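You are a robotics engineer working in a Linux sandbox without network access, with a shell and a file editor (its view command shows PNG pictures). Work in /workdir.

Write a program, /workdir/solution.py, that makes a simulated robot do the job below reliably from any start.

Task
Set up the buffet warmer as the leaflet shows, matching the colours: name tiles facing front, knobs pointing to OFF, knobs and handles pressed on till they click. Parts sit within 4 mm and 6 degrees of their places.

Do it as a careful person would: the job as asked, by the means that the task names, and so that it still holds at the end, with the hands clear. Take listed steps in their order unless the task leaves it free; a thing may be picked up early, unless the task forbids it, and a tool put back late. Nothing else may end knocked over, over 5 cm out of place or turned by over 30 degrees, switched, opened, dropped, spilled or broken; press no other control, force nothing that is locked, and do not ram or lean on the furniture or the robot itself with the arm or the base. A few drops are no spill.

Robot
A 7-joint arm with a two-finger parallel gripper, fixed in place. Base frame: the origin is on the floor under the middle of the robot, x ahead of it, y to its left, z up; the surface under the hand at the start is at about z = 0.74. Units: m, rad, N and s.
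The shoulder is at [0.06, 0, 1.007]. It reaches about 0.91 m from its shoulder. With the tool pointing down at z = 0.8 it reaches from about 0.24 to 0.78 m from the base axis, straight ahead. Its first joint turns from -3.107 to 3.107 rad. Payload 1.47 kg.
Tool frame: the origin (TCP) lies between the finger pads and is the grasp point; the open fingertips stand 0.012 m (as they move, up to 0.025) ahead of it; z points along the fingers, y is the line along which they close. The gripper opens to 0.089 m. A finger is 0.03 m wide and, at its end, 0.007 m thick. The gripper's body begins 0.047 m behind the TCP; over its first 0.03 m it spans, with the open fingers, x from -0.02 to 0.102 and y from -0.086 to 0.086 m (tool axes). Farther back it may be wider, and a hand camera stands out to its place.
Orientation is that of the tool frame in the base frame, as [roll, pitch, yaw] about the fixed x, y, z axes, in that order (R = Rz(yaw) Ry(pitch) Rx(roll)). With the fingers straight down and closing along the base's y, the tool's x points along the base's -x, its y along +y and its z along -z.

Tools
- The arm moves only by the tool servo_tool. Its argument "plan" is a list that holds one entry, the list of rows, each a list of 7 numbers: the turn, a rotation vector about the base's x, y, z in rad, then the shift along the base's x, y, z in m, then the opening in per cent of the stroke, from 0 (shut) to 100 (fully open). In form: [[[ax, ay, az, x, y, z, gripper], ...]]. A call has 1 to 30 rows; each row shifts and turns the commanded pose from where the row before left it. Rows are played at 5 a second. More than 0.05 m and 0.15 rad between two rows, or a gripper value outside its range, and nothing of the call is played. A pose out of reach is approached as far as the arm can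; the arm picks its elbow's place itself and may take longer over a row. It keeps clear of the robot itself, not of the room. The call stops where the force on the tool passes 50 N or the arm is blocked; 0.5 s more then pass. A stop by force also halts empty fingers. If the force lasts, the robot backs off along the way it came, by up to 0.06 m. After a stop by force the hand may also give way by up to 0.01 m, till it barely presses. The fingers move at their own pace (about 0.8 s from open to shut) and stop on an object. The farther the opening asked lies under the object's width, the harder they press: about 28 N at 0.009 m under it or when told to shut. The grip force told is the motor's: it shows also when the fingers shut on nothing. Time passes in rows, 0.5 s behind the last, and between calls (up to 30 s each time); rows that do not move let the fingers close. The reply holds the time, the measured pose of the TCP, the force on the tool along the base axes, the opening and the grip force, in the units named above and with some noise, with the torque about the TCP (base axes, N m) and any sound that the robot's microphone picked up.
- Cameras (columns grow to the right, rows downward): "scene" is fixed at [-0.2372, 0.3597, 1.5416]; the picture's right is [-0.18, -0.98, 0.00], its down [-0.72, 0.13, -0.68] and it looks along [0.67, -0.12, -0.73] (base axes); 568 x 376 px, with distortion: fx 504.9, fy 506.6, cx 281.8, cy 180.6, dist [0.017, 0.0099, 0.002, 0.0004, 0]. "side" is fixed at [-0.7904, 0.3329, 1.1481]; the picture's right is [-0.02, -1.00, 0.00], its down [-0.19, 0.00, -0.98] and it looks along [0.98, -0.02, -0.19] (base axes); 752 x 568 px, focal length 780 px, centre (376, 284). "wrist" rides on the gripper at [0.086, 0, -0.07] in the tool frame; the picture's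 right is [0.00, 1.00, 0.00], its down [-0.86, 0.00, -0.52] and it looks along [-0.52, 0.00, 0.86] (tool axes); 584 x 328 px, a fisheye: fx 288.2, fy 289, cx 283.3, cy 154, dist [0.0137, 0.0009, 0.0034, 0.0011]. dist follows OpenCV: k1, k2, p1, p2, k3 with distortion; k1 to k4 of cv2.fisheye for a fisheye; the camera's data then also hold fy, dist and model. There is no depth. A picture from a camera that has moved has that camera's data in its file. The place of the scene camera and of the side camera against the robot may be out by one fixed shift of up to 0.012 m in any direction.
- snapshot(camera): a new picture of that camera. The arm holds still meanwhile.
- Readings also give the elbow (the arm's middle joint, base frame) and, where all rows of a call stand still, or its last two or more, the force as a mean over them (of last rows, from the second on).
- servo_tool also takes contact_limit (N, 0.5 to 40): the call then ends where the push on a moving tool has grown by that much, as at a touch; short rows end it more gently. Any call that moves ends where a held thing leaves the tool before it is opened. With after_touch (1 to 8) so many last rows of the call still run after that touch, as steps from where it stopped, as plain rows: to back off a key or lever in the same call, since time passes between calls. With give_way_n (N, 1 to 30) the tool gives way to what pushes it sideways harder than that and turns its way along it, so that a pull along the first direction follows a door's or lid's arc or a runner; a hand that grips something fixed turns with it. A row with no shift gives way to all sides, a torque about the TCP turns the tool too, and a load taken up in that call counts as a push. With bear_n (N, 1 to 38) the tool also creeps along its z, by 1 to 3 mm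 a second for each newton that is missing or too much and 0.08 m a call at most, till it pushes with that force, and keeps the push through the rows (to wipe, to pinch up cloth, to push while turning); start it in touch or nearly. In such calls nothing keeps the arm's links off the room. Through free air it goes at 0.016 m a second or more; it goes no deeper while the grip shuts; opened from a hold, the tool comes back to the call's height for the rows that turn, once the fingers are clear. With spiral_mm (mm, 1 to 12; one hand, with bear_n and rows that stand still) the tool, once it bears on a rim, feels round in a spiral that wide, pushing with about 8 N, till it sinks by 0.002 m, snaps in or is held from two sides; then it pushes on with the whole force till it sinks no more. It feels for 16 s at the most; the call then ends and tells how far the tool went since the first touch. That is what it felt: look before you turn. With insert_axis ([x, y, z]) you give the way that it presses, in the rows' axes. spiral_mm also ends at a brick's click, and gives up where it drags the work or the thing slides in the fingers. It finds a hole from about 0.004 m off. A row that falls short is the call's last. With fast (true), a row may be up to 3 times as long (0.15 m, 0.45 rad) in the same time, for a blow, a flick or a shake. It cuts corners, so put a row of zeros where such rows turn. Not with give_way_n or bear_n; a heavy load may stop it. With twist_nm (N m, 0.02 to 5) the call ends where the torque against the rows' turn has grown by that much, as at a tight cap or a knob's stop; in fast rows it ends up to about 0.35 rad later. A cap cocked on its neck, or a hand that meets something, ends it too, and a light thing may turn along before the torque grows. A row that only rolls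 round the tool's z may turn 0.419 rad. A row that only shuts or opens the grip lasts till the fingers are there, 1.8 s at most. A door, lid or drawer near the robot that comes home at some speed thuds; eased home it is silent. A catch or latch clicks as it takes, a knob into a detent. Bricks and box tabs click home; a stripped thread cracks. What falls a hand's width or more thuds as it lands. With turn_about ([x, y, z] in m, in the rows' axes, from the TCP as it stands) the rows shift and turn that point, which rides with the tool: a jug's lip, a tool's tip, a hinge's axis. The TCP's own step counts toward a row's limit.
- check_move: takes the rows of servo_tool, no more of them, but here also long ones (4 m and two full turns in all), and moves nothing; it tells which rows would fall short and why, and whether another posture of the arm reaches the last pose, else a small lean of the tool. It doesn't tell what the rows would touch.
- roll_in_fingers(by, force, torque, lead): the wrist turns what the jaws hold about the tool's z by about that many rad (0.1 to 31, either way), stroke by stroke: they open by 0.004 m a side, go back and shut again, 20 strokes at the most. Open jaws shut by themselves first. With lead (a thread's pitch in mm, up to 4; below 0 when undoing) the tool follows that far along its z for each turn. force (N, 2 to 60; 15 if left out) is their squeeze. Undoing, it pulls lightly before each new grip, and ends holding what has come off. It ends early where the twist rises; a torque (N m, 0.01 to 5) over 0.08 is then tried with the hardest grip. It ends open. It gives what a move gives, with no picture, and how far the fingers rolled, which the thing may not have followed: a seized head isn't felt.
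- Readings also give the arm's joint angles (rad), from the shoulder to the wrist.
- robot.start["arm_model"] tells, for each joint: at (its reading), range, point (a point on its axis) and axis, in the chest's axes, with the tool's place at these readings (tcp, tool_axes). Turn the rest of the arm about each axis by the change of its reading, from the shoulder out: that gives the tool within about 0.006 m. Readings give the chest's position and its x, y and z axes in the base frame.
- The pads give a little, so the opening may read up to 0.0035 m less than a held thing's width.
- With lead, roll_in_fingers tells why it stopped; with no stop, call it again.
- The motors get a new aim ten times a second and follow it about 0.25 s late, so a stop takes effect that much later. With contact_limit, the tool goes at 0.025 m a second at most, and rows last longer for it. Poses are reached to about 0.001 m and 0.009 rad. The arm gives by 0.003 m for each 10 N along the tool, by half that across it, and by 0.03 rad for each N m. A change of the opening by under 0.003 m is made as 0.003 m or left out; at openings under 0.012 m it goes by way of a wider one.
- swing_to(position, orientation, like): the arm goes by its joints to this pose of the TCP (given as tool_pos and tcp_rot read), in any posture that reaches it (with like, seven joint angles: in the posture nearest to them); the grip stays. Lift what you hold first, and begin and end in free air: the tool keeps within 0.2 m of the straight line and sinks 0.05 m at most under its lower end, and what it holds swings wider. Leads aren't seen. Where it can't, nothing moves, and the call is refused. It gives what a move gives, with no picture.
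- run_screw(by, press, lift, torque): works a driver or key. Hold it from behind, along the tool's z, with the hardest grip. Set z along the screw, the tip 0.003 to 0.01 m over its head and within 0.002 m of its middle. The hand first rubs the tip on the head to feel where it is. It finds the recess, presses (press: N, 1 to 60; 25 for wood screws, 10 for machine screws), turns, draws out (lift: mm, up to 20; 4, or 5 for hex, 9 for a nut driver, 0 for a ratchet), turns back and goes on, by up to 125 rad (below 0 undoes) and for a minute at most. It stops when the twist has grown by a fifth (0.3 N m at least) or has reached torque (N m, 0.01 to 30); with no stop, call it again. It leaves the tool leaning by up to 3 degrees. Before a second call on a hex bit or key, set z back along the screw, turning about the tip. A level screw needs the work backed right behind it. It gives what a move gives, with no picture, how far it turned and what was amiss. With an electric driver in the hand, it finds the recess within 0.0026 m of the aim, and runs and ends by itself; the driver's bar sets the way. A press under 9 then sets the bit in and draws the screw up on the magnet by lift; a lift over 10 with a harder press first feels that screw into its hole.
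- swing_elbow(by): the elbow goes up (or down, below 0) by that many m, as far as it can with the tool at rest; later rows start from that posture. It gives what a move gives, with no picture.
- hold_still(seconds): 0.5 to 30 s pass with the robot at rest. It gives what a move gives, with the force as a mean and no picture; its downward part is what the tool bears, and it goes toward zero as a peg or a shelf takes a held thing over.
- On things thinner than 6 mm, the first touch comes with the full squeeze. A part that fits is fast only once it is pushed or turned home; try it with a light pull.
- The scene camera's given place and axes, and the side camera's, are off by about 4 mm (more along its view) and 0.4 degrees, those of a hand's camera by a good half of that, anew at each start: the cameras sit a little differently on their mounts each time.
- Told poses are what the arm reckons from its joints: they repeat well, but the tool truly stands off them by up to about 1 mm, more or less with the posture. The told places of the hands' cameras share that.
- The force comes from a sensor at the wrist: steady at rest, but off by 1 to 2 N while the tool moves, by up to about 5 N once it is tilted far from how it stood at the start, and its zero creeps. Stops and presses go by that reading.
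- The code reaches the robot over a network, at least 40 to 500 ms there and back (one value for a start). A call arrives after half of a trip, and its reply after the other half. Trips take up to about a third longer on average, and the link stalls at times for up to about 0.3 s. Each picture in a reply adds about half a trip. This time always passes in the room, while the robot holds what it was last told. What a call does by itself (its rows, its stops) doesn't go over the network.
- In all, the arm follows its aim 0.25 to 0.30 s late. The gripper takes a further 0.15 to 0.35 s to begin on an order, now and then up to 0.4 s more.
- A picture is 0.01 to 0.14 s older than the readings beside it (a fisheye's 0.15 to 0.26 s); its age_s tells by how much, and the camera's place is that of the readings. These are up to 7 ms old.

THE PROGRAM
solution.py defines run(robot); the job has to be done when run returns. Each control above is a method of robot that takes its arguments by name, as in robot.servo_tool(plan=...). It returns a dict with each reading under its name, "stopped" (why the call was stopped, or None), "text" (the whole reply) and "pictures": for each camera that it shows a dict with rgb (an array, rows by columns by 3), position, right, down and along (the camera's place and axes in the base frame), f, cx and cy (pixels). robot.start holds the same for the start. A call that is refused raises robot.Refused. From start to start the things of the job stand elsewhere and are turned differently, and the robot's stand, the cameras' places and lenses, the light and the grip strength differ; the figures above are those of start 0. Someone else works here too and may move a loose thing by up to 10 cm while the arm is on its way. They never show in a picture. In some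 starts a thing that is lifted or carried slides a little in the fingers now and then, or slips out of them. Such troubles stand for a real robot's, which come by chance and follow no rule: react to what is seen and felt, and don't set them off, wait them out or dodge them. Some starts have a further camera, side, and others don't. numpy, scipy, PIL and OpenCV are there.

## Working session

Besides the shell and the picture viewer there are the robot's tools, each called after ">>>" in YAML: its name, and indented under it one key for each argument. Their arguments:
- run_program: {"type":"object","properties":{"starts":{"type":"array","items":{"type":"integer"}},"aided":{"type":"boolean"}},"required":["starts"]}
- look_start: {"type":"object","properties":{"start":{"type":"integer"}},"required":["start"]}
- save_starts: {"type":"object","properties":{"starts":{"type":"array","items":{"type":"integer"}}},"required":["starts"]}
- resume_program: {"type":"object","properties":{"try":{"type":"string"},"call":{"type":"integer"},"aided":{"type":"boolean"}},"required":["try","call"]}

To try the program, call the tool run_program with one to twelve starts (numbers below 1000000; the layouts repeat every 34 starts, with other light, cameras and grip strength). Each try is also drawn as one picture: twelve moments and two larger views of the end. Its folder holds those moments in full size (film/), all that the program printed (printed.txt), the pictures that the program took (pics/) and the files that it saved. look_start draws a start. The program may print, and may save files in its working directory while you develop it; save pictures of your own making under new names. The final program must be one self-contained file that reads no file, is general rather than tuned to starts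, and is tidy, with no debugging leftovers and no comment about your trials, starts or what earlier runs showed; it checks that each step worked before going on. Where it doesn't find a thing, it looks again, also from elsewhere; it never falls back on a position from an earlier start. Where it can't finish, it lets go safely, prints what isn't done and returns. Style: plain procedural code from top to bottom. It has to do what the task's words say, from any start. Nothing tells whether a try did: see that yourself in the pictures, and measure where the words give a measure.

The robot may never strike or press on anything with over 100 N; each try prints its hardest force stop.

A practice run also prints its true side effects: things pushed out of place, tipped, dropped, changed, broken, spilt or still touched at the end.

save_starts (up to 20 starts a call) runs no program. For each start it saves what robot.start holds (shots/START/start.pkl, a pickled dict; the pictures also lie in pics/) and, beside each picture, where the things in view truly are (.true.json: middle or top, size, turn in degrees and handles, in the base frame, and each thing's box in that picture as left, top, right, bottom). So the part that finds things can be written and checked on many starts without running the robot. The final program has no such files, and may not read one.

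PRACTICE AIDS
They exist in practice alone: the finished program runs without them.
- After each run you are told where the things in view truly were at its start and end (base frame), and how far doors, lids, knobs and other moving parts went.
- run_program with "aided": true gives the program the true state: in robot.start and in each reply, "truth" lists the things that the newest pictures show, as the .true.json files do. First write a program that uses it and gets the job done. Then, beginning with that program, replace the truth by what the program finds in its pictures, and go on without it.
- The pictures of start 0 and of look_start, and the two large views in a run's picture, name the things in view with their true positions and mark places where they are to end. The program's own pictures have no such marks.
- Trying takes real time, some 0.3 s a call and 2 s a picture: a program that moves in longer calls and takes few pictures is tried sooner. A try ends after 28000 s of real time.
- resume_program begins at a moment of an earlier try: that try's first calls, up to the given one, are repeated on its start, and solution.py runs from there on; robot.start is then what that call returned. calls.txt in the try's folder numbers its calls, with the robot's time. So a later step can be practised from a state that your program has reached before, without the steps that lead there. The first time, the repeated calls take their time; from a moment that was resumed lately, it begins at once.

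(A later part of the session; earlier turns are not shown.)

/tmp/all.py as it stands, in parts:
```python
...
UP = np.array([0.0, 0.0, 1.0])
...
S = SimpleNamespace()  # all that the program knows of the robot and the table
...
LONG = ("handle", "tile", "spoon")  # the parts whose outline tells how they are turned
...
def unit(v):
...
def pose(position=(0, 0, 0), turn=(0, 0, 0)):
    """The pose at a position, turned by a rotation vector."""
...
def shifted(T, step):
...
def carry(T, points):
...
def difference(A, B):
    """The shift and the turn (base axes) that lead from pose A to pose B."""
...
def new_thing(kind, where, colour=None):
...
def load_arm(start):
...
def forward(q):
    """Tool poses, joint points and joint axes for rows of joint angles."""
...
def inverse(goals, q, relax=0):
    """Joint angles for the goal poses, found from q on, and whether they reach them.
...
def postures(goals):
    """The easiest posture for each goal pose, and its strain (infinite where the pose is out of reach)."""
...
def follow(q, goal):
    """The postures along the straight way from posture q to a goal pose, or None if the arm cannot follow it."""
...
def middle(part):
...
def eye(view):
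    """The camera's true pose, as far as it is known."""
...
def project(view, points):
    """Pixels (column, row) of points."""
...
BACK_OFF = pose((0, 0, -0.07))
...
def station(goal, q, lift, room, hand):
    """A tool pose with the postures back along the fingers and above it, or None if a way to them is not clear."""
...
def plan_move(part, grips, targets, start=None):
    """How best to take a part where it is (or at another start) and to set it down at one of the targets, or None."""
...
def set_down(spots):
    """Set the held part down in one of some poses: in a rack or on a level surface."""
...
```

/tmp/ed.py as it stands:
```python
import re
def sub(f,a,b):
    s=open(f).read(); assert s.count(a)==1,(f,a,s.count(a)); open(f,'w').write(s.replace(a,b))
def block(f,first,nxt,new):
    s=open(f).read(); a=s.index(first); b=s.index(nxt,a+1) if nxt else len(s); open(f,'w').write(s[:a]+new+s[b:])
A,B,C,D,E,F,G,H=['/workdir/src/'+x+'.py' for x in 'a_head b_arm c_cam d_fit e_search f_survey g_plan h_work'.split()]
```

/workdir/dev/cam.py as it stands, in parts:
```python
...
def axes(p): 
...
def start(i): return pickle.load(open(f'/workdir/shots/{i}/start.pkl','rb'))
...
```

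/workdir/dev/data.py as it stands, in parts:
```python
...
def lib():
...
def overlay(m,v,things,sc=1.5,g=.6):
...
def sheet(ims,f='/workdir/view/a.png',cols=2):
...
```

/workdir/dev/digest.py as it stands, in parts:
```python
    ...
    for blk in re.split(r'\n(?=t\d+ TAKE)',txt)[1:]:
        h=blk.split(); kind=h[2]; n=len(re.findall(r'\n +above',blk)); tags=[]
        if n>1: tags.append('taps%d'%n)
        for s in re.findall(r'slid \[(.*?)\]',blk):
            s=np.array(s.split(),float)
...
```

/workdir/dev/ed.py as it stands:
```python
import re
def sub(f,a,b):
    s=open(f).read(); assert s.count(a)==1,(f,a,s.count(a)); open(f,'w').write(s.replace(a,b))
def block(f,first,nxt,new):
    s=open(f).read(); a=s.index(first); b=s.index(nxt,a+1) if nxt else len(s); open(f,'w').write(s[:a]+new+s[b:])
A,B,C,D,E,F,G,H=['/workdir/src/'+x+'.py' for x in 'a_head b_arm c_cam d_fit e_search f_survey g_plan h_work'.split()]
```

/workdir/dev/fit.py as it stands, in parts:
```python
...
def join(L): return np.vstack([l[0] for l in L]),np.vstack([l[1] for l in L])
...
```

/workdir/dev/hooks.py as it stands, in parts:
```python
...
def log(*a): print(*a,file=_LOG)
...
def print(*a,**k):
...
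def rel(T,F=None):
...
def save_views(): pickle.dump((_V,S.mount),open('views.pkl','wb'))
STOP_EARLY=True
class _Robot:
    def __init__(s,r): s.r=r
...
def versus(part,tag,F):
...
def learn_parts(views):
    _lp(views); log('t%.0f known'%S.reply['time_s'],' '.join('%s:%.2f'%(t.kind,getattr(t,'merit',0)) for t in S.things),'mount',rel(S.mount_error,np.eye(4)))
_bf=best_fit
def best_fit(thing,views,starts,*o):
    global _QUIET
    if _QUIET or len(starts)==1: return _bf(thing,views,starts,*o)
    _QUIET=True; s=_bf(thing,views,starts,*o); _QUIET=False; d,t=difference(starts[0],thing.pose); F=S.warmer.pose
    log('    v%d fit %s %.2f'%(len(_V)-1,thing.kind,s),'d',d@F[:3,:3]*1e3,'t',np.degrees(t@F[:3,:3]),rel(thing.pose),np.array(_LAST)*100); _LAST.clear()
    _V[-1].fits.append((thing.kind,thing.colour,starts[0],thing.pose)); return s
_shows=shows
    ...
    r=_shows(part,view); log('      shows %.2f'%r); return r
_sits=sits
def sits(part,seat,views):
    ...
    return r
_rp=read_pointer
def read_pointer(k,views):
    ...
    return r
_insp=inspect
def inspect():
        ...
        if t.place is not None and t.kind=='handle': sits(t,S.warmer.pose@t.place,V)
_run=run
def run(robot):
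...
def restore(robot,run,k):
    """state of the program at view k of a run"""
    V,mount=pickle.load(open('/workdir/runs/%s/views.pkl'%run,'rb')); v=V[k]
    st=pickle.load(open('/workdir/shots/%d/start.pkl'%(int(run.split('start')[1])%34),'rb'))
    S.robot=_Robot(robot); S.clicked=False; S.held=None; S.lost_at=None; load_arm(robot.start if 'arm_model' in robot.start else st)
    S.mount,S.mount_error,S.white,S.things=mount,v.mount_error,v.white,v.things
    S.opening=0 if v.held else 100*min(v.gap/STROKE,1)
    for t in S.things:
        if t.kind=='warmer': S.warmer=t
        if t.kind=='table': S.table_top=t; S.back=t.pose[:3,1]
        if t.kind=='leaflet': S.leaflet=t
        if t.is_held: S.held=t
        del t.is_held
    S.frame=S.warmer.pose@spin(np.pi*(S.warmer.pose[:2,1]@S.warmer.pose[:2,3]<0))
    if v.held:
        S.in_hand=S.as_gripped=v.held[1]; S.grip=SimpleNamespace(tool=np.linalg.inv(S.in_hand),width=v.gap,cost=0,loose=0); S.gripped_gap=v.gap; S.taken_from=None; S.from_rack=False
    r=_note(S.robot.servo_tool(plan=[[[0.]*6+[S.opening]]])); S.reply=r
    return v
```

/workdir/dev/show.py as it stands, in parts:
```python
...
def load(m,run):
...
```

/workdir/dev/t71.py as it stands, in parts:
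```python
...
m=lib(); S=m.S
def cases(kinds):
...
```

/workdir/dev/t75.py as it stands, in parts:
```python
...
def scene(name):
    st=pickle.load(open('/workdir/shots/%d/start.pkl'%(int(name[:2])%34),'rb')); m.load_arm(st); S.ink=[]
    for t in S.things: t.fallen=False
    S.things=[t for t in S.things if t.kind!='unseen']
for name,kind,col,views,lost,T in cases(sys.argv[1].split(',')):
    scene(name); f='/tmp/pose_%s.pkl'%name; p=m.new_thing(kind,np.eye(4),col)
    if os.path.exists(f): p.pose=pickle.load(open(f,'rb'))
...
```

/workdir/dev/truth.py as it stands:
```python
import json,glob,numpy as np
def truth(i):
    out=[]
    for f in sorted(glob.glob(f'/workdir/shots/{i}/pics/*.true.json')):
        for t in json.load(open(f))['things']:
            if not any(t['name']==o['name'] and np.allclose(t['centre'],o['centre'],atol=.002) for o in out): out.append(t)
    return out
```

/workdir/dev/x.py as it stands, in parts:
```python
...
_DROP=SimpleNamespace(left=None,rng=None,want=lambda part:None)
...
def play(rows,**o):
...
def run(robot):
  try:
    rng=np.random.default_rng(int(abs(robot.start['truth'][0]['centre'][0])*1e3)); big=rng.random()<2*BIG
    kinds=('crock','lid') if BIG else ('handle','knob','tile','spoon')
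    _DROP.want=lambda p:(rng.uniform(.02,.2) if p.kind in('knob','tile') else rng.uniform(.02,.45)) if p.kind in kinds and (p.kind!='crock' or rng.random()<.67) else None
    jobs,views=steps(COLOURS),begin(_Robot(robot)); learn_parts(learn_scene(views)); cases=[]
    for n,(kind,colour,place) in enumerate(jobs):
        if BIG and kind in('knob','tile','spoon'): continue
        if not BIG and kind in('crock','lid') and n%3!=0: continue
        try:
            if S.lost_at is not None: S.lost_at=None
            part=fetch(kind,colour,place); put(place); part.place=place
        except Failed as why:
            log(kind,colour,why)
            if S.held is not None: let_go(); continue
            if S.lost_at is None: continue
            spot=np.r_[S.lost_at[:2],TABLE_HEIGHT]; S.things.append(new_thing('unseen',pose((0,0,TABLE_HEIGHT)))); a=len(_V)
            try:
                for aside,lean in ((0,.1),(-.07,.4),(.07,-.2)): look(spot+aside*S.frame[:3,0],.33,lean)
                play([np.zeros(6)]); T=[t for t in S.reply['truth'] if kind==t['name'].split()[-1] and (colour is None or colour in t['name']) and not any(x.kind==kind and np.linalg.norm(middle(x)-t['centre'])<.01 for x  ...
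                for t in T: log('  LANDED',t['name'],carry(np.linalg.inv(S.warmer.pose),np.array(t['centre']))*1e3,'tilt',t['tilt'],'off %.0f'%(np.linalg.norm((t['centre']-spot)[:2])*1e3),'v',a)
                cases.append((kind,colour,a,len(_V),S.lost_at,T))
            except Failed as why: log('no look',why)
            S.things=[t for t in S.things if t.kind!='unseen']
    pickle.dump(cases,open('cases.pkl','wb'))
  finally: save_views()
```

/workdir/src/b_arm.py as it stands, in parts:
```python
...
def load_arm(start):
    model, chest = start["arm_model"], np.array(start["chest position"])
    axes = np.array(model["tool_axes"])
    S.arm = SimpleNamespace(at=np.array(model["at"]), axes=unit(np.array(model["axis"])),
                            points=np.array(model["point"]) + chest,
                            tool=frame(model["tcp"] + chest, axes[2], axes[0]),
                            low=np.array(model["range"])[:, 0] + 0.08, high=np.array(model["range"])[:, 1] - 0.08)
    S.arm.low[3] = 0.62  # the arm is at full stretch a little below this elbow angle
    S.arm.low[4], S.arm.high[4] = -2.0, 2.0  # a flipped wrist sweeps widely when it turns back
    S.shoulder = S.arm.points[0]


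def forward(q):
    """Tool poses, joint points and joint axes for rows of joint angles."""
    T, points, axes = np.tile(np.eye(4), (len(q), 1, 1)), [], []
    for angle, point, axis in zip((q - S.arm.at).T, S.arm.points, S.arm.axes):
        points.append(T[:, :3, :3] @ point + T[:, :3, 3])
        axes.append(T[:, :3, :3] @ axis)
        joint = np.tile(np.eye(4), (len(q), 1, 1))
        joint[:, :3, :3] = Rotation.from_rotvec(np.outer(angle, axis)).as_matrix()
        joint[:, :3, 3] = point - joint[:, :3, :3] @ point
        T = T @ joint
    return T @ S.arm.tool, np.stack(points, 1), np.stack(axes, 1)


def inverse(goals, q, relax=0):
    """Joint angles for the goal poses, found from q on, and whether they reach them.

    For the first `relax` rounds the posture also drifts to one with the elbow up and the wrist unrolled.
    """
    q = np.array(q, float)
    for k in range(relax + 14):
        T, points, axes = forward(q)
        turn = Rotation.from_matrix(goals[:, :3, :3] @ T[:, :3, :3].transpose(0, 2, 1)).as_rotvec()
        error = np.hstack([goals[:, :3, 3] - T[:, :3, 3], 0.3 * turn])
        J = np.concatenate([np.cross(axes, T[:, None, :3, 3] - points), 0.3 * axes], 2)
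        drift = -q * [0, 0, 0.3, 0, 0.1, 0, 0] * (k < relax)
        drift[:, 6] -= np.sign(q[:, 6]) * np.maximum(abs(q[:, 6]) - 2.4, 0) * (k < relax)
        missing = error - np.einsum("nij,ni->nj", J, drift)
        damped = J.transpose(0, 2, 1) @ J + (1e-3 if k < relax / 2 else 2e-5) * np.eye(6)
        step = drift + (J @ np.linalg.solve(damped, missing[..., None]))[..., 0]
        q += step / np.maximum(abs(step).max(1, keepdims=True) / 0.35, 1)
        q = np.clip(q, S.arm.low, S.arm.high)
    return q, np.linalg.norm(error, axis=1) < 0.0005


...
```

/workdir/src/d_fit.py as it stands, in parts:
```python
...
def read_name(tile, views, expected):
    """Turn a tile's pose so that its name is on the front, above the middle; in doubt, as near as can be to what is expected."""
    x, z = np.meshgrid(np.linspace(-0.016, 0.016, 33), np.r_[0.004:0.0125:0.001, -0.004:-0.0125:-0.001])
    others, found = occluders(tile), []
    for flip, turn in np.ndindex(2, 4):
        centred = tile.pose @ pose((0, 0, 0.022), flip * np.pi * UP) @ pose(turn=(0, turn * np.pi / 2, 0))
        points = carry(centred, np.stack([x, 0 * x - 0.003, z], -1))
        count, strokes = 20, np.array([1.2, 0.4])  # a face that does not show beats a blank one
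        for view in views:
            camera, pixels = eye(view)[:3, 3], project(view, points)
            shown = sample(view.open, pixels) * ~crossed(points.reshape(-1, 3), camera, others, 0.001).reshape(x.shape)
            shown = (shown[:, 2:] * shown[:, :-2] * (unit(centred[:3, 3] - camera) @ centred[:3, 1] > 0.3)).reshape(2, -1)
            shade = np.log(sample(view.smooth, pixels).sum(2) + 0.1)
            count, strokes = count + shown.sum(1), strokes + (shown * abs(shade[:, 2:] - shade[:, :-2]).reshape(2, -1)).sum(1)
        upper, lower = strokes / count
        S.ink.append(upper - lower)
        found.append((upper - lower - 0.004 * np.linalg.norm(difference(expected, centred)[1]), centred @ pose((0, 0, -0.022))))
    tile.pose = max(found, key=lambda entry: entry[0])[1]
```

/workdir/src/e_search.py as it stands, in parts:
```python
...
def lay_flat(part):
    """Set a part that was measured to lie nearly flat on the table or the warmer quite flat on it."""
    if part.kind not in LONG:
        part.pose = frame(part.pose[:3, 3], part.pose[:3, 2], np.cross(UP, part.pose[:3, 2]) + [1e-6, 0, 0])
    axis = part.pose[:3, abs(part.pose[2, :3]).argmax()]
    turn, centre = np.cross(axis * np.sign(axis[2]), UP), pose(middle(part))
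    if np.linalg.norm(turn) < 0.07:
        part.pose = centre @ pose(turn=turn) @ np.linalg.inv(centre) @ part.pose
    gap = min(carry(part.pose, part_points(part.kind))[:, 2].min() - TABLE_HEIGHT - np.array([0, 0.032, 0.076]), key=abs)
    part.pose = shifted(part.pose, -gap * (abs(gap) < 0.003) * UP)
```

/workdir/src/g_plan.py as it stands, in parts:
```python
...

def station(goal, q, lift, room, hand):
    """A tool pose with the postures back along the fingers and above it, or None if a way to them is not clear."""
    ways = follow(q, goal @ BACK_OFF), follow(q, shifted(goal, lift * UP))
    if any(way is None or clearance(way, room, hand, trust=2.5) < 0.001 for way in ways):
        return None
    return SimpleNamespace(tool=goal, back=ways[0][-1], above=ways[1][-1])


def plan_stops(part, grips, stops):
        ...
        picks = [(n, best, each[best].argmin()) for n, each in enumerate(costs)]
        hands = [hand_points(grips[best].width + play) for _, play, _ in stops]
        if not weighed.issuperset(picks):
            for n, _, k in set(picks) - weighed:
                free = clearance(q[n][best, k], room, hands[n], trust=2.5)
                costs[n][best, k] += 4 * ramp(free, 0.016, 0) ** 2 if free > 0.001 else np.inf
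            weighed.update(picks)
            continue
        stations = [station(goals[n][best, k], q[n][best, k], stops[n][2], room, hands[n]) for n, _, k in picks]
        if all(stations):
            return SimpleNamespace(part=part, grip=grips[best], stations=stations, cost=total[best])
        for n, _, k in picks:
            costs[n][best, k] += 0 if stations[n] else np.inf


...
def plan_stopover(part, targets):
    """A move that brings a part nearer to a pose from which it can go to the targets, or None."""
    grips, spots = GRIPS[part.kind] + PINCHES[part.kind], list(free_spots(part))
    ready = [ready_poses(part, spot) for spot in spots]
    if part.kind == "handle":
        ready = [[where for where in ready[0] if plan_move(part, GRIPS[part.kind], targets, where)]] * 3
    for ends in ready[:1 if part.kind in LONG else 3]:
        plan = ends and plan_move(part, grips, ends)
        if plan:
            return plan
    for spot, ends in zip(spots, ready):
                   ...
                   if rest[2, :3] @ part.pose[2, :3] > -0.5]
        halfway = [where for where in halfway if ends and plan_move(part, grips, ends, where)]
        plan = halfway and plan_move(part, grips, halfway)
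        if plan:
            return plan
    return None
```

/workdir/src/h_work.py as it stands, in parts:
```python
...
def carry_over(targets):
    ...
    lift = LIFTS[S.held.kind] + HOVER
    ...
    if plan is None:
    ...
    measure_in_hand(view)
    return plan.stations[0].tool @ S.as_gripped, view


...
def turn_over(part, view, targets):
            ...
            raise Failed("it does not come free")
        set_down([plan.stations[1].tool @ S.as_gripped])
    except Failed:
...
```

```bash
cd /workdir/dev; cat show.py data.py; cat > t76.py <<'E'
from t71 import *
import os,cProfile,pstats
def scene(name):
    st=pickle.load(open('/workdir/shots/%d/start.pkl'%(int(name[:2])%34),'rb')); m.load_arm(st); S.ink=[]
    for t in S.things: t.fallen=False
    S.things=[t for t in S.things if t.kind!='unseen']
ims=[]
for name,kind,col,views,lost,T in cases(['knob','spoon']):
    if name not in('68:25','68:63','69:65','72:58','68:58'): continue
    scene(name); p=m.new_thing(kind,pickle.load(open('/tmp/pose_%s.pkl'%name,'rb')),col)
    print(name,kind,m.carry(np.linalg.inv(S.warmer.pose),m.middle(p))*1e3,m.middle(p),[t.kind for t in S.things if 'rack' in t.kind])
    v=views[0]; im=overlay(m,v,[p],2); z=180; o=(np.clip(m.project(v,m.middle(p))-z/2,0,[584-z,328-z])*2).astype(int); im=im[o[1]:o[1]+360,o[0]:o[0]+360].copy(); cv2.putText(im,name,(3,14),0,.45,(255,255,0),1); ims.append(im)
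sheet(ims,cols=3)
E
python t76.py
```

```text
# show.py run views... [-s scale] [-c cols] [-z] : pictures with fitted outlines (z: crop about the fitted thing)
from data import *
import argparse
ap=argparse.ArgumentParser(); ap.add_argument('run'); ap.add_argument('v',type=int,nargs='*'); ap.add_argument('-s',type=float,default=.9); ap.add_argument('-c',type=int,default=3); ap.add_argument('-z',type=int,default=0); ap.add_argument('-n',action='store_true')
def load(m,run):
    S=m.S; V,S.mount=pickle.load(open(sorted(glob.glob(f'/workdir/runs/{run}*'))[0]+'/views.pkl','rb')); return V
def ready(m,v):
    m.S.white=v.white; m.S.mount_error=v.mount_error; m.S.things=v.things; return m.prepared(v)
if __name__=='__main__':
    a=ap.parse_args(); m=lib(); V=load(m,a.run); ims=[]
    for k in a.v:
        v=ready(m,V[k]); T=[]
        for kind,col,P0,P in v.fits:
            c=[t for t in v.things if t.kind==kind and t.colour==col]
            t=min(c,key=lambda t:np.linalg.norm(t.pose[:3,3]-P0[:3,3])) if c else m.new_thing(kind,P,col)
            if v.held and v.held[0]==kind: 
                h=[x for x in v.things if getattr(x,'is_held',0)]; t=h[0] if h else t
            t.pose=P
            if not any(t is x for x in T): T.append(t)
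        im=overlay(m,v,[] if a.n else T,a.s)
        if a.z:
            c=m.project(v,m.carry(T[0].pose,m.part_points(T[0].kind)).mean(0)) if T else np.array([283,200])
            o=(np.clip(c-a.z/2,0,[584-a.z,328-a.z])*a.s).astype(int); n=int(a.z*a.s)-1; im=im[o[1]:o[1]+n,o[0]:o[0]+n].copy()
        cv2.putText(im,str(k),(3,14),0,.5,(255,255,0),1); ims.append(im)
    sheet(ims,cols=a.c)
import sys,time,pickle,glob; sys.path.insert(0,'/workdir'); sys.path.insert(0,'/workdir/dev')
import numpy as np, cv2
from truth import truth
from cam import start, save
np.set_printoptions(precision=2,suppress=True,linewidth=170)
IDS=[2,3,5,6,7,11,12,22,23,27]
def lib():
    import types; m=types.ModuleType('s')
    exec(compile(''.join(open(f).read() for f in sorted(glob.glob('/workdir/src/*.py'))),'/tmp/all.py','exec'),m.__dict__)
    open('/tmp/all.py','w').write(''.join(open(f).read() for f in sorted(glob.glob('/workdir/src/*.py'))))
    return m
def views(i):
    V,mount=pickle.load(open(f'/workdir/runs/008_start{i}/views.pkl','rb'))
    for v in V: v.smooth=cv2.GaussianBlur(v.rgb.astype(np.float32),(0,0),.6)
    return V,mount
def setup(m,i):
    """state + prepared views of data set i"""
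    S=m.S; V,mount=views(i); st=start(i); m.S.clicked=False; m.note(st); m.load_arm(st); S.mount=mount; S.mount_error=np.eye(4); S.white=None; S.things=[]; S.held=None; S.table=.74
    S.white=m.new_view(st['pictures']['wrist'],True).white
    for v in V: v.tool=v.told@np.linalg.inv(mount); m.prepared(v)
    return V
KINDS=dict(warmer='warmer',lid='lid',crock='crock',tile='tile',spoon='spoon',knob='knob')
def true_things(m,T):
    out=[]
    for t in T:
        k=[k for k in KINDS if k in t['name']][0]; c=t['name'].split()[0]
        P=m.pose(list(t['centre'][:2])+[t['foot_top_z'][0]],(0,0,np.radians(t['yaw'])))
        if k=='warmer': P=P@m.pose((0,.0225,0))
        out.append(m.new_thing(k,P,c if c in m.COLOURS else None)); out[-1].racked=k in('tile','spoon') and P[2,3]>.748
    return out
def overlay(m,v,things,sc=1.5,g=.6):
    im=cv2.resize((255*np.clip(v.rgb/v.white/2.0,0,1)**g).astype(np.uint8),None,fx=sc,fy=sc,interpolation=cv2.INTER_CUBIC)
    for t in things:
        if t.kind not in m.LOOKS: continue
        oth=[o for o in m.S.things if o is not t and o.kind not in ('table','wall','unseen')]
        for paint,p,o in m.silhouette(t,v,m.occluders(t)):
            for u,w in (m.project(v,m.carry(t.pose,p))+.5)*sc-.5: cv2.circle(im,(int(round(u)),int(round(w))),1 if sc>2.5 else 0,(0,255,255),-1)
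    return im
def sheet(ims,f='/workdir/view/a.png',cols=2):
    ims=list(ims)+[ims[0]*0]*(-len(ims)%cols)
    save(f,np.vstack([np.hstack(ims[i:i+cols]) for i in range(0,len(ims),cols)]),1)
68:25 knob [ -54.47 -143.65   16.51] [0.48 0.28 0.76] []
68:58 spoon [  5.35  10.76 102.46] [0.63 0.35 0.84] ['tile rack', 'tile rack', 'tile rack', 'spoon rack']
68:63 spoon [ 128.23 -150.78   -0.55] [0.6  0.15 0.74] ['tile rack', 'tile rack', 'tile rack', 'spoon rack', 'spoon rack']
69:65 spoon [ -42.97 -328.83   -0.46] [0.27 0.21 0.74] ['tile rack', 'tile rack', 'tile rack', 'spoon rack', 'spoon rack', 'spoon rack']
72:58 spoon [82.91 -1.38 80.46] [0.68 0.35 0.82] ['tile rack', 'tile rack', 'tile rack', 'spoon rack']
```

View /workdir/view/a.png

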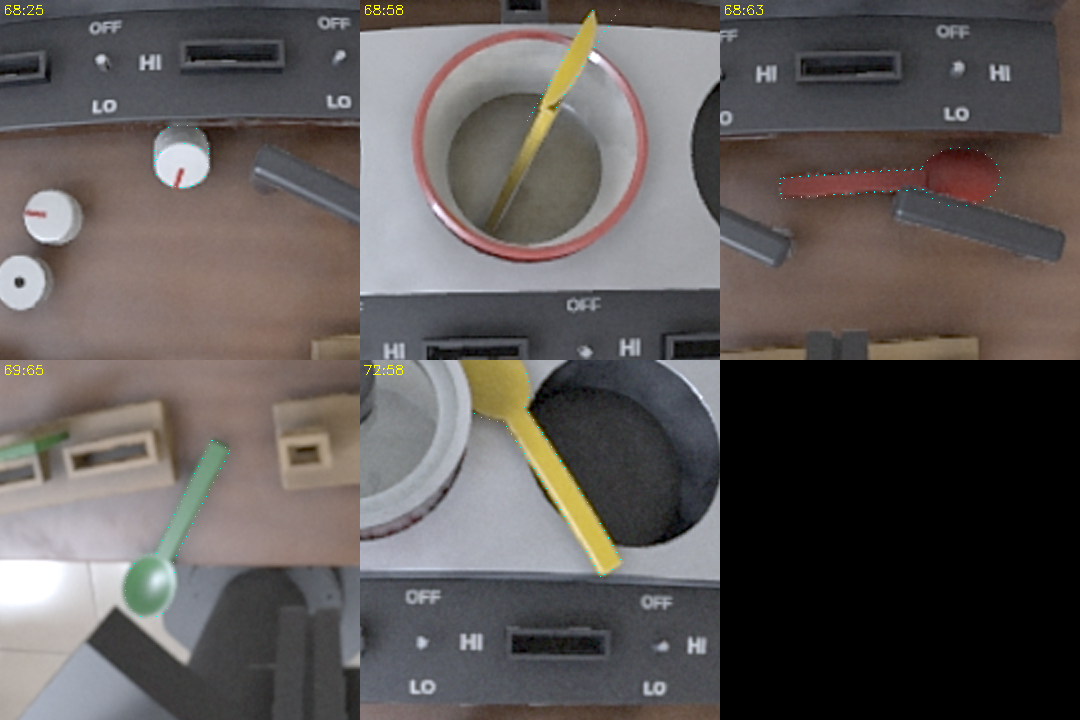

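```bash
cd /workdir; python - <<'E'
import sys; sys.path.insert(0,'/workdir/dev')
from ed import *
sub(D,"        S.ink.append(upper - lower)\n","")
sub(B,'''    S.shoulder = S.arm.points[0]
''','''    S.shoulder = S.arm.points[0]
    S.arm.twists = np.zeros((7, 4, 4))
    S.arm.twists[:, :3, :3] = np.cross(np.eye(3), S.arm.axes[:, None])
    S.arm.twists[:, :3, 3] = np.cross(S.arm.points, S.arm.axes)
''')
block(B,"def forward(q):","def inverse(",'''def forward(q):
    """Tool poses, joint points and joint axes for rows of joint angles."""
    angles, twists = (q - S.arm.at)[..., None, None], S.arm.twists
    links = np.eye(4) + np.sin(angles) * twists + (1 - np.cos(angles)) * (twists @ twists)
    for k in range(1, 7):
        links[:, k] = links[:, k - 1] @ links[:, k]
    points = (links[..., :3, :3] @ S.arm.points[..., None])[..., 0] + links[..., :3, 3]
    return links[:, 6] @ S.arm.tool, points, (links[..., :3, :3] @ S.arm.axes[..., None])[..., 0]


''')
sub(B,'''        turn = Rotation.from_matrix(goals[:, :3, :3] @ T[:, :3, :3].transpose(0, 2, 1)).as_rotvec()
        error = np.hstack([goals[:, :3, 3] - T[:, :3, 3], 0.3 * turn])
''','''        R = goals[:, :3, :3] @ T[:, :3, :3].transpose(0, 2, 1)
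        sine = R[:, (2, 0, 1), (1, 2, 0)] - R[:, (1, 2, 0), (2, 0, 1)] + 1e-9
        angle = np.arctan2(np.linalg.norm(sine, axis=1), np.trace(R, axis1=1, axis2=2) - 1)
        error = np.hstack([goals[:, :3, 3] - T[:, :3, 3], 0.3 * angle[:, None] * unit(sine)])
        if k >= relax and abs(error).max() < 2e-5:
            break
''')
sub(E,"-gap * (abs(gap) < 0.003) * UP","-gap * (-0.008 < gap < 0.003) * UP")
sub(G,'''        halfway = [where for where in halfway if ends and plan_move(part, grips, ends, where)]
        plan = halfway and plan_move(part, grips, halfway)
        if plan:
            return plan
''','''        while ends and halfway and (plan := plan_move(part, grips, halfway)):
            if plan_move(part, grips, ends, plan.stations[1].part):
                return plan
            halfway = [where for where in halfway if not np.allclose(where, plan.stations[1].part)]
''')
sub(G,'''def station(goal, q, lift, room, hand):
    """A tool pose with the postures back along the fingers and above it, or None if a way to them is not clear."""
    ways = follow(q, goal @ BACK_OFF), follow(q, shifted(goal, lift * UP))
''','''def station(place, hold, q, lift, room, hand):
    """Poses of part and tool, with the postures back along the fingers and above; None if a way to them is not clear."""
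    goal = place @ hold.tool
    ways = follow(q, goal @ BACK_OFF), follow(q, shifted(goal, lift * UP))
''')
sub(G,"SimpleNamespace(tool=goal, back","SimpleNamespace(part=place, tool=goal, back")
sub(G,"station(goals[n][best, k], q[n][best, k], stops[n][2], room, hands[n])","station(stops[n][0][k], grips[best], q[n][best, k], stops[n][2], room, hands[n])")
sub(H,"return plan.stations[0].tool @ S.as_gripped, view","return plan.stations[0].part, view")
sub(H,"set_down([plan.stations[1].tool @ S.as_gripped])","set_down([plan.stations[1].part])")
E
cat > dev/t77.py <<'E'
from show import *
import types
m=lib(); o=types.ModuleType('o'); exec(''.join(open(f).read() for f in sorted(glob.glob('/tmp/src_029/*.py'))),o.__dict__)
st=pickle.load(open('/workdir/shots/3/start.pkl','rb')); m.load_arm(st); o.load_arm(st)
r=np.random.default_rng(0); q=r.uniform(-2,2,(50,7))
print([abs(a-b).max() for a,b in zip(m.forward(q),o.forward(q))])
G=[m.pose((r.uniform(.2,.8),r.uniform(-.4,.6),r.uniform(.76,1)),(0,0,r.uniform(0,7)))@m.pose(turn=(r.normal()*.4,np.pi+r.normal()*.4,0)) for _ in range(1000)]
t=time.time(); a=m.postures(G); t1=time.time(); b=o.postures(G); print(t1-t,time.time()-t1, np.isfinite(a[1]).sum(),np.isfinite(b[1]).sum(), (abs(a[0]-b[0]).max(1)[np.isfinite(b[1])]>.01).sum())
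k=np.flatnonzero(np.isfinite(b[1]))[:50]
for x in m,o:
    t=time.time(); W=[x.follow(b[0][i],G[i]@m.BACK_OFF) for i in k]; print(time.time()-t,sum(w is None for w in W),W[3][-1])
E
cd dev; python t77.py; sed -i 's/; print(.   ink.,np.round(S.ink,3)\*100)//' t75.py; (timeout 250 python t75.py knob,tile > /tmp/o1 2>&1 & timeout 250 python t75.py spoon > /tmp/o2 2>&1; wait); cat /tmp/o1 /tmp/o2
```

```text
[np.float64(1.4716117213708912e-11), np.float64(4.0880632212747514e-12), np.float64(1.0451195464611374e-11)]
2.9059371948242188 2.807562828063965 780 780 0
0.35535216331481934 2 [ 1.06  0.55  0.03  1.58  0.1   1.02 -1.61]
2.8733017444610596 2 [ 1.06  0.55  0.03  1.58  0.1   1.02 -1.61]
68:20 knob ('5mm', 156, 180) NONE 52s
68:25 knob ('2mm', 42, 43) NONE 49s
68:30 knob ('2mm', 42, 43) NONE 44s
68:43 tile ('3mm', 63, 68) hop w44 c3.3 tilt17,10 ->90 5s hop w44 c6.2 tilt40,50 ->0 1s direct 1.2
68:48 none
68:53 tile ('1mm', 12, 14) direct 1.9
69:21 knob ('0mm', 0, 0) direct 1.7
69:26 knob ('1mm', 0, 0) direct 3.7
69:40 tile ('23mm', 17, 149) direct 0.9
69:45 none
69:50 tile ('14mm', 37, 0) direct 0.4
72:20 none
72:25 none
72:30 none
72:43 tile ('18mm', 84, 0) hop w44 c4.2 tilt45,40 ->0 1s direct 1.3
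68:58 spoon ('25mm', 148, 40) NONE 2s
68:63 spoon ('2mm', 90, 90) NONE 6s
68:68 spoon ('1mm', 89, 89) hop w12 c6.3 tilt0,0 ->90 11s hop w12 c3.1 tilt40,50 ->0 1s direct 0.7
69:55 none
69:60 spoon ('3mm', 63, 66) hop w12 c1.0 tilt3,60 ->0 1s direct 3.7
69:65 spoon ('7mm', 92, 90) hop w12 c5.0 tilt33,60 ->0 1s direct 0.9
72:58 spoon ('6mm', 89, 89) NONE 5s
72:63 spoon ('2mm', 93, 89) hop w12 c5.9 tilt18,20 ->90 5s hop w34 c5.2 tilt50,40 ->0 1s direct 2.7
72:68 none
76:61 none
76:66 spoon ('3mm', 27, 31) direct 0.9
76:71 spoon ('3mm', 110, 114) hop w12 c2.9 tilt11,10 ->90 9s hop w12 c5.9 tilt30,60 ->0 1s direct 0.6
```

```bash
cd /workdir; python - <<'E'
import re
f='dev/hooks.py'; s=open(f).read()
a=s.index('_sits=sits'); b=s.index('_rp=read_pointer')
s=s[:a]+'''_cs=check_seat
def check_seat(part,seat,views):
    global _QUIET
    _QUIET=True; _LAST.clear(); ok=False; n=len(_V)
    try: _cs(part,seat,views); ok=True
    finally:
        _QUIET=False; X=part.pose; s=max(_LAST[:9 if part.kind in LONG else 1]); _LAST.clear(); _V[n-1].fits.append((part.kind,part.colour,seat,X))
        log('    v%d SITS'%(n-1),part.kind,part.colour,ok,'%.2f'%s,(middle(part)-middle(new_thing(part.kind,seat)))@S.warmer.pose[:3,:3]*1e3,np.degrees(difference(seat,X)[1])@S.warmer.pose[:3,:3])
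_ff=fit_freely
def fit_freely(part,views,starts):
    global _QUIET
    q=_QUIET; _QUIET=True; n=len(_LAST); r=_ff(part,views,starts); _QUIET=q; del _LAST[n:]
    log('    v%d FREE'%(len(_V)-1),part.kind,'; '.join('%.0f %.2f %s'%(a,b,rel(c)) for a,b,c in r[:2])); return r
_loc=locate
def locate(part):
    P=part.pose; r=_loc(part); _V[-1].fits.append((part.kind,part.colour,P,part.pose))
    log('t%.0f v%d LOCATE'%(S.reply['time_s'],len(_V)-1),part.kind,part.colour,r,rel(part.pose),'tilt %.0f'%np.degrees(np.arccos(np.clip(part.pose[2,2],-1,1))))
    if 'truth' in S.reply and part.kind!='handle': play([np.zeros(6)]); versus(part,'located',S.warmer.pose)
    return r
_se=search
def search(lost):
    log('t%.0f v%d SEARCH'%(S.reply['time_s'],len(_V)),lost.kind,lost.colour,'fallen',lost.fallen,rel(lost.pose)); return _se(lost)
_ps=plan_stopover
def plan_stopover(part,targets):
    import time; t=time.time(); r=_ps(part,targets); log('    STOPOVER',part.kind,'%.0fs'%(time.time()-t),r and (rel(r.stations[1].part),'cost %.1f'%r.cost)); return r
'''+s[b:]
a=s.index('_insp=inspect'); b=s.index('_run=run')
s=s[:a]+s[b:]
s=s.replace("S.lost_at=None","S.lost=None").replace("; S.from_rack=False","").replace("        del t.is_held\n","        del t.is_held; t.fallen=getattr(t,'fallen',False)\n")
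s=s.replace("' '.join('%s:%.2f'%(t.kind,getattr(t,'merit',0)) for t in S.things)","len(S.things)")
s=s.replace("_V[-1].fits.append((thing.kind,thing.colour,starts[0],thing.pose)); return s","_V[-1].fits.append((thing.kind,thing.colour,starts[0],thing.pose)); return s")
s=s.replace("STOP_EARLY=True\n","")
open(f,'w').write(s)
f='dev/digest.py'; s=open(f).read()
s=s.replace("re.findall(r'\\n(\\w+ \\w+: [^\\n]*)',blk)","re.findall(r'\\n((?:the|a|stopped|putting|not)\\b[\\w ]*: [^\\n]*)',blk)+['DROP']*blk.count('DROP')+['locate']*blk.count('LOCATE')")
open(f,'w').write(s)
E
(cat dev/drop.py; cat <<'E'

_DONE=set(); _R=np.random.default_rng()
def _want(part):
    if part.kind in _DONE or part.fallen: return None
    if _R.random()<.5 and len([t for t in S.things if t.kind==part.kind and t.place is None])>1: return None
    _DONE.add(part.kind); return _R.uniform(.02,.32)
_DROP.want=_want
E
) > dev/x.py; ./mk dev/x.py; grep -n "def " dev/ed.py
```

```text
2:def sub(f,a,b):
4:def block(f,first,nxt,new):
```

>>> run_program:
  starts: [24,25,28,29]
  aided: true

```text
start 24: the program ran to its end; ended at 2580 s after 1037 calls; force stops 0; side effects: none; picture: runs/030_start24/film.png
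truly, at the start (base frame, m): buffet warmer middle [0.569, 0.365, 0.783], turned -45.0 degrees; yellow crock middle [0.271, 0.507, 0.778], turned -85.0 degrees; crock lid middle [0.588, 0.001, 0.763], turned 45.0 degrees; yellow name tile middle [0.345, 0.206, 0.774], turned -44.0 degrees; yellow buffet spoon middle [0.496, 0.037, 0.816], turned -65.0 degrees; red crock middle [0.389, 0.616, 0.778], turned -20.0 degrees; crock lid middle [0.751, -0.137, 0.763], turned 140.0 degrees; red name tile middle [0.236, 0.309, 0.774], turned -44.0 degrees; red buffet spoon middle [0.471, 0.092, 0.816], turned -65.0 degrees; green crock middle [0.133, 0.423, 0.778], turned -2.0 degrees; crock lid middle [0.714, 0.035, 0.763], turned 45.0 degrees; green name tile middle [0.29, 0.258, 0.774], turned -44.0 degrees; green buffet spoon middle [0.446, 0.146, 0.816], turned -65.0 degrees; white heat knob middle [0.339, 0.396, 0.75], turned -11.0 degrees; white heat knob middle [0.376, 0.357, 0.75], turned 48.0 degrees; white heat knob middle [0.327, 0.322, 0.75], turned 4.0 degrees
truly, at the end (base frame, m): buffet warmer middle [0.569, 0.365, 0.783], turned -45.0 degrees; yellow crock middle [0.498, 0.471, 0.803], turned -99.0 degrees; crock lid middle [0.592, 0.023, 0.763], turned 47.0 degrees; yellow name tile middle [0.412, 0.422, 0.794], turned -45.0 degrees; yellow buffet spoon middle [0.55, 0.522, 0.844], turned -44.0 degrees; red crock middle [0.586, 0.381, 0.803], turned -50.0 degrees; crock lid middle [0.586, 0.381, 0.859], turned -175.0 degrees; red name tile middle [0.252, 0.305, 0.767], turned -40.0 degrees; red buffet spoon middle [0.471, 0.092, 0.816], turned -65.0 degrees; green crock middle [0.27, 0.399, 0.785], turned 58.0 degrees; crock lid middle [0.498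, 0.47, 0.859], turned 90.0 degrees; green name tile middle [0.587, 0.244, 0.794], turned -45.0 degrees; green buffet spoon middle [0.446, 0.146, 0.816], turned -65.0 degrees; white heat knob middle [0.539, 0.292, 0.782], turned -45.0 degrees; white heat knob middle [0.448, 0.324, 0.755], turned -37.0 degrees; white heat knob middle [0.451, 0.381, 0.782], turned -43.0 degrees
a handle: it is not in the fingers
a handle: no grip reaches both it and its place
a handle: no grip reaches both it and its place
a handle: no grip reaches both it and its place
a handle: no grip reaches both it and its place
a handle: no grip reaches both it and its place
a handle: no grip reaches both it and its place
a handle: no grip reaches both it and its place
a knob: it is not in the fingers
a knob: no grip reaches both it and its place
a knob: no grip reaches both it and its place
a knob: no grip reaches both it and its place
a knob: no grip reaches both it and its place
a knob: no grip reaches both it and its place
a knob: no grip reaches both it and its place
the green crock: it is not in the fingers
the green crock: the green crock was not found
the green crock: the green crock was not found
the green crock: the green crock was not found
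the green crock: the green crock was not found
the green crock: there is no place to look from
the green crock: no grip reaches both it and its place
a lid: it is not in the fingers
a lid: a lid was not found
the red tile: it is not in the fingers
the red tile: the fingers did not get hold of it
the red tile: the fingers did not get hold of it
the red tile: the fingers did not get hold of it
the red tile: it is not where it was
the red tile: it is not where it was
the red tile: the fingers did not get hold of it
the red spoon: there is no place to look from
the red spoon: there is no place to look from
the red spoon: there is no place to look from
the red spoon: there is no place to look from
the red spoon: there is no place to look from
the red spoon: there is no place to look from
the red spoon: there is no place to look from
the green spoon: there is no place to look from
the green spoon: there is no place to look from
the green spoon: there is no place to look from
the green spoon: there is no place to look from
the green spoon: there is no place to look from
the green spoon: there is no place to look from
the green spoon: there is no place to look from
stopped: there is no place to look from
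not done: a handle, a knob, the green crock, a lid, the red tile, the red spoon, the green spoon

start 25: the program ran to its end; ended at 3652 s after 1521 calls; force stops 0; side effects: none; picture: runs/030_start25/film.png
truly, at the start (base frame, m): buffet warmer middle [0.559, 0.283, 0.783], turned -47.0 degrees; yellow crock middle [0.258, 0.499, 0.778], turned 107.0 degrees; crock lid middle [0.579, -0.087, 0.763], turned 42.0 degrees; yellow name tile middle [0.361, 0.126, 0.774], turned -40.0 degrees; yellow buffet spoon middle [0.508, 0.005, 0.816], turned -42.0 degrees; red crock middle [0.353, 0.613, 0.778], turned 108.0 degrees; crock lid middle [0.785, -0.172, 0.763], turned 64.0 degrees; red name tile middle [0.245, 0.222, 0.774], turned -40.0 degrees; red buffet spoon middle [0.463, 0.045, 0.816], turned -42.0 degrees; green crock middle [0.166, 0.379, 0.778], turned -10.0 degrees; crock lid middle [0.705, -0.027, 0.763], turned 49.0 degrees; green name tile middle [0.303, 0.174, 0.774], turned -40.0 degrees; green buffet spoon middle [0.419, 0.085, 0.816], turned -42.0 degrees; white heat knob middle [0.294, 0.342, 0.75], turned -46.0 degrees; white heat knob middle [0.316, 0.277, 0.75], turned -130.0 degrees; white heat knob middle [0.391, 0.244, 0.75], turned 37.0 degrees
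truly, at the end (base frame, m): buffet warmer middle [0.559, 0.283, 0.783], turned -47.0 degrees; yellow crock middle [0.263, 0.5, 0.778], turned 115.0 degrees; crock lid middle [0.576, 0.298, 0.862], turned 87.0 degrees; yellow name tile middle [0.402, 0.344, 0.794], turned -47.0 degrees; yellow buffet spoon middle [0.543, 0.441, 0.844], turned -47.0 degrees; red crock middle [0.576, 0.3, 0.803], turned 62.0 degrees; crock lid middle [0.662, 0.208, 0.859], turned 92.0 degrees; red name tile middle [0.488, 0.254, 0.794], turned -47.0 degrees; red buffet spoon middle [0.629, 0.351, 0.844], turned -47.0 degrees; green crock middle [0.662, 0.209, 0.803], turned -70.0 degrees; crock lid middle [0.694, -0.057, 0.766], turned 16.0 degrees; green name tile middle [0.574, 0.163, 0.794], turned -47.0 degrees; green buffet spoon middle [0.715, 0.259, 0.844], turned -47.0 degrees; white heat knob middle [0.527, 0.212, 0.782], turned -45.0 degrees; white heat knob middle [0.441, 0.303, 0.782], turned -46.0 degrees; white heat knob middle [0.613, 0.121, 0.782], turned -48.0 degrees
a handle: it is not in the fingers
a handle: no grip reaches both it and its place
a handle: it is not where it was
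a handle: there is no place to look from
a handle: no grip reaches both it and its place
a handle: no grip reaches both it and its place
a handle: no grip reaches both it and its place
a knob: the fingers did not get hold of it
the yellow crock: it is not in the fingers
the yellow crock: the yellow crock was not found
the yellow crock: the yellow crock was not found
the yellow crock: the yellow crock was not found
the yellow crock: the yellow crock was not found
the yellow crock: the yellow crock was not found
the yellow crock: the yellow crock was not found
a lid: it is not in the fingers
the green spoon: it is not in the fingers
the green spoon: there is no place to look from
the green spoon: there is no place to look from
a handle: no grip reaches both it and its place
a handle: no grip reaches both it and its place
a handle: no grip reaches both it and its place
a handle: no grip reaches both it and its place
a handle: no grip reaches both it and its place
a handle: no grip reaches both it and its place
a handle: no grip reaches both it and its place
the yellow crock: the yellow crock was not found
the yellow crock: the yellow crock was not found
the yellow crock: the yellow crock was not found
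the yellow crock: the yellow crock was not found
the yellow crock: the yellow crock was not found
the yellow crock: the yellow crock was not found
the yellow crock: the yellow crock was not found
the green spoon: there is no place to look from
a handle: no grip reaches both it and its place
a handle: no grip reaches both it and its place
a handle: no grip reaches both it and its place
a handle: no grip reaches both it and its place
a handle: no grip reaches both it and its place
a handle: no grip reaches both it and its place
a handle: no grip reaches both it and its place
the yellow crock: the yellow crock was not found
the yellow crock: the yellow crock was not found
the yellow crock: the yellow crock was not found
the yellow crock: the yellow crock was not found
the yellow crock: the yellow crock was not found
the yellow crock: the yellow crock was not found
the yellow crock: the yellow crock was not found
stopped: there is no place to look from
not done: a handle, the yellow crock, a lid

start 28: the program ran to its end; ended at 3845 s after 1556 calls; force stops 0; side effects: none; picture: runs/030_start28/film.png
truly, at the start (base frame, m): buffet warmer middle [0.553, 0.334, 0.783], turned -43.0 degrees; yellow crock middle [0.278, 0.52, 0.778], turned -122.0 degrees; crock lid middle [0.596, -0.012, 0.763], turned 47.0 degrees; yellow name tile middle [0.35, 0.205, 0.774], turned -38.0 degrees; yellow buffet spoon middle [0.521, 0.062, 0.816], turned -48.0 degrees; red crock middle [0.389, 0.591, 0.778], turned 131.0 degrees; crock lid middle [0.764, -0.106, 0.763], turned 26.0 degrees; red name tile middle [0.231, 0.297, 0.774], turned -38.0 degrees; red buffet spoon middle [0.481, 0.106, 0.816], turned -48.0 degrees; green crock middle [0.169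, 0.422, 0.778], turned -150.0 degrees; crock lid middle [0.714, 0.035, 0.763], turned 45.0 degrees; green name tile middle [0.29, 0.251, 0.774], turned -38.0 degrees; green buffet spoon middle [0.441, 0.151, 0.816], turned -48.0 degrees; white heat knob middle [0.292, 0.383, 0.75], turned -12.0 degrees; white heat knob middle [0.334, 0.346, 0.75], turned 55.0 degrees; white heat knob middle [0.393, 0.282, 0.75], turned 42.0 degrees
truly, at the end (base frame, m): buffet warmer middle [0.553, 0.334, 0.783], turned -43.0 degrees; yellow crock middle [0.29, 0.51, 0.778], turned -122.0 degrees; crock lid middle [0.601, 0.005, 0.763], turned 46.0 degrees; yellow name tile middle [0.382, 0.333, 0.762], turned -41.0 degrees; yellow buffet spoon middle [0.528, 0.491, 0.844], turned -43.0 degrees; red crock middle [0.569, 0.349, 0.803], turned 116.0 degrees; crock lid middle [0.661, 0.264, 0.859], turned 58.0 degrees; red name tile middle [0.483, 0.3, 0.794], turned -43.0 degrees; red buffet spoon middle [0.62, 0.405, 0.844], turned -44.0 degrees; green crock middle [0.66, 0.264, 0.803], turned 150.0 degrees; crock lid middle [0.569, 0.35, 0.859], turned 77.0 degrees; green name tile middle [0.575, 0.215, 0.794], turned -43.0 degrees; green buffet spoon middle [0.711, 0.319, 0.844], turned -43.0 degrees; white heat knob middle [0.526, 0.261, 0.782], turned -43.0 degrees; white heat knob middle [0.617, 0.175, 0.782], turned -45.0 degrees; white heat knob middle [0.434, 0.346, 0.782], turned -42.0 degrees
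a handle: it is not in the fingers
a knob: it is not in the fingers
the yellow crock: it is not in the fingers
the yellow crock: the yellow crock was not found
the yellow crock: it is not where it was
the yellow crock: the yellow crock was not found
the yellow crock: it is not where it was
the yellow crock: the yellow crock was not found
the yellow crock: it is not where it was
the red crock: the yellow crock was not found
a lid: it is not in the fingers
a lid: a lid was not found
the yellow tile: it is not in the fingers
the yellow tile: it is not where it was
the yellow tile: the fingers did not get hold of it
the yellow tile: no grip reaches both it and its place
the yellow tile: no grip reaches both it and its place
the yellow tile: no grip reaches both it and its place
the yellow tile: no grip reaches both it and its place
the green spoon: it is not in the fingers
the yellow crock: the yellow crock was not found
the yellow crock: the yellow crock was not found
the yellow crock: the yellow crock was not found
the yellow crock: the yellow crock was not found
the yellow crock: the yellow crock was not found
the yellow crock: the yellow crock was not found
the yellow crock: the yellow crock was not found
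the yellow tile: no grip reaches both it and its place
the yellow tile: no grip reaches both it and its place
the yellow tile: no grip reaches both it and its place
the yellow tile: no grip reaches both it and its place
the yellow tile: no grip reaches both it and its place
the yellow tile: no grip reaches both it and its place
the yellow tile: no grip reaches both it and its place
the yellow crock: the yellow crock was not found
the yellow crock: the yellow crock was not found
the yellow crock: the yellow crock was not found
the yellow crock: the yellow crock was not found
the yellow crock: the yellow crock was not found
the yellow crock: the yellow crock was not found
the yellow crock: the yellow crock was not found
the yellow tile: no grip reaches both it and its place
the yellow tile: no grip reaches both it and its place
the yellow tile: no grip reaches both it and its place
the yellow tile: no grip reaches both it and its place
the yellow tile: no grip reaches both it and its place
the yellow tile: no grip reaches both it and its place
the yellow tile: no grip reaches both it and its place
not done: the yellow crock, a lid, the yellow tile

start 29: the program crashed; ended at 3742 s after 1450 calls; force stops 1, the hardest at 57 N; side effects: none; picture: runs/030_start29/film.png
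truly, at the start (base frame, m): buffet warmer middle [0.58, 0.286, 0.783], turned -45.0 degrees; yellow crock middle [0.3, 0.423, 0.778], turned 35.0 degrees; crock lid middle [0.647, -0.151, 0.763], turned 55.0 degrees; yellow name tile middle [0.361, 0.108, 0.774], turned -54.0 degrees; yellow buffet spoon middle [0.556, -0.028, 0.816], turned -45.0 degrees; red crock middle [0.39, 0.544, 0.778], turned 119.0 degrees; crock lid middle [0.742, -0.264, 0.763], turned 50.0 degrees; red name tile middle [0.274, 0.23, 0.774], turned -54.0 degrees; red buffet spoon middle [0.513, 0.015, 0.816], turned -45.0 degrees; green crock middle [0.188, 0.342, 0.778], turned 109.0 degrees; crock lid middle [0.776, -0.097, 0.763], turned 46.0 degrees; green name tile middle [0.317, 0.169, 0.774], turned -54.0 degrees; green buffet spoon middle [0.471, 0.057, 0.816], turned -45.0 degrees; white heat knob middle [0.339, 0.321, 0.75], turned -38.0 degrees; white heat knob middle [0.372, 0.227, 0.75], turned -106.0 degrees; white heat knob middle [0.454, 0.211, 0.75], turned 15.0 degrees
truly, at the end (base frame, m): buffet warmer middle [0.604, 0.304, 0.783], turned -43.0 degrees; yellow crock middle [0.508, 0.175, 0.786], turned -73.0 degrees; crock lid middle [0.657, -0.068, 0.763], turned 72.0 degrees; yellow name tile middle [0.443, 0.357, 0.794], turned -43.0 degrees; yellow buffet spoon middle [0.556, -0.028, 0.816], turned -45.0 degrees; red crock middle [0.62, 0.319, 0.803], turned 91.0 degrees; crock lid middle [0.62, 0.32, 0.859], turned 96.0 degrees; red name tile middle [0.385, 0.243, 0.743], turned -15.0 degrees; red buffet spoon middle [0.513, 0.014, 0.816], turned -45.0 degrees; green crock middle [0.711, 0.234, 0.803], turned 66.0 degrees; crock lid middle [0.711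, 0.234, 0.859], turned 78.0 degrees; green name tile middle [0.625, 0.185, 0.794], turned -43.0 degrees; green buffet spoon middle [0.471, 0.056, 0.816], turned -45.0 degrees; white heat knob middle [0.576, 0.231, 0.782], turned -43.0 degrees; white heat knob middle [0.389, 0.285, 0.75], turned -108.0 degrees; white heat knob middle [0.485, 0.317, 0.782], turned -44.0 degrees
place
the yellow spoon: no grip reaches both it and its place
the yellow spoon: no grip reaches both it and its place
the yellow spoon: no grip reaches both it and its place
the yellow spoon: no grip reaches both it and its place
the red spoon: no grip reaches both it and its place
the red spoon: no grip reaches both it and its place
the red spoon: no grip reaches both it and its place
the red spoon: no grip reaches both it and its place
the red spoon: no grip reaches both it and its place
the red spoon: no grip reaches both it and its place
the red spoon: no grip reaches both it and its place
the green spoon: no grip reaches both it and its place
the green spoon: no grip reaches both it and its place
the green spoon: no grip reaches both it and its place
the green spoon: no grip reaches both it and its place
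the green spoon: no grip reaches both it and its place
the green spoon: no grip reaches both it and its place
the green spoon: no grip reaches both it and its place
a handle: no grip reaches both it and its place
a handle: no grip reaches both it and its place
a handle: no grip reaches both it and its place
a handle: no grip reaches both it and its place
a handle: no grip reaches both it and its place
a handle: no grip reaches both it and its place
a handle: no grip reaches both it and its place
a knob: its pointer does not show
a knob: its pointer does not show
a knob: its pointer does not show
a knob: its pointer does not show
a knob: its pointer does not show
a knob: its pointer does not show
a knob: its pointer does not show
Traceback (most recent call last):
  File "solution.py", line 1860, in run
    try: _run(_Robot(robot))
         ~~~~^^^^^^^^^^^^^^^
  File "solution.py", line 1723, in run
    do_step(kind, colour, place)
    ~~~~~~~^^^^^^^^^^^^^^^^^^^^^
  File "solution.py", line 1685, in do_step
    part, carried = (S.held, carried + 1) if S.held else (fetch(kind, colour, place), 1)
                                                          ~~~~~^^^^^^^^^^^^^^^^^^^^^
  File "solution.py", line 1658, in fetch
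    part = min(loose, key=lambda part: effort(part, targets)) if len(loose) > 1 else loose[0]
                                                                                     ~~~~~^^^
IndexError: list index out of range
```

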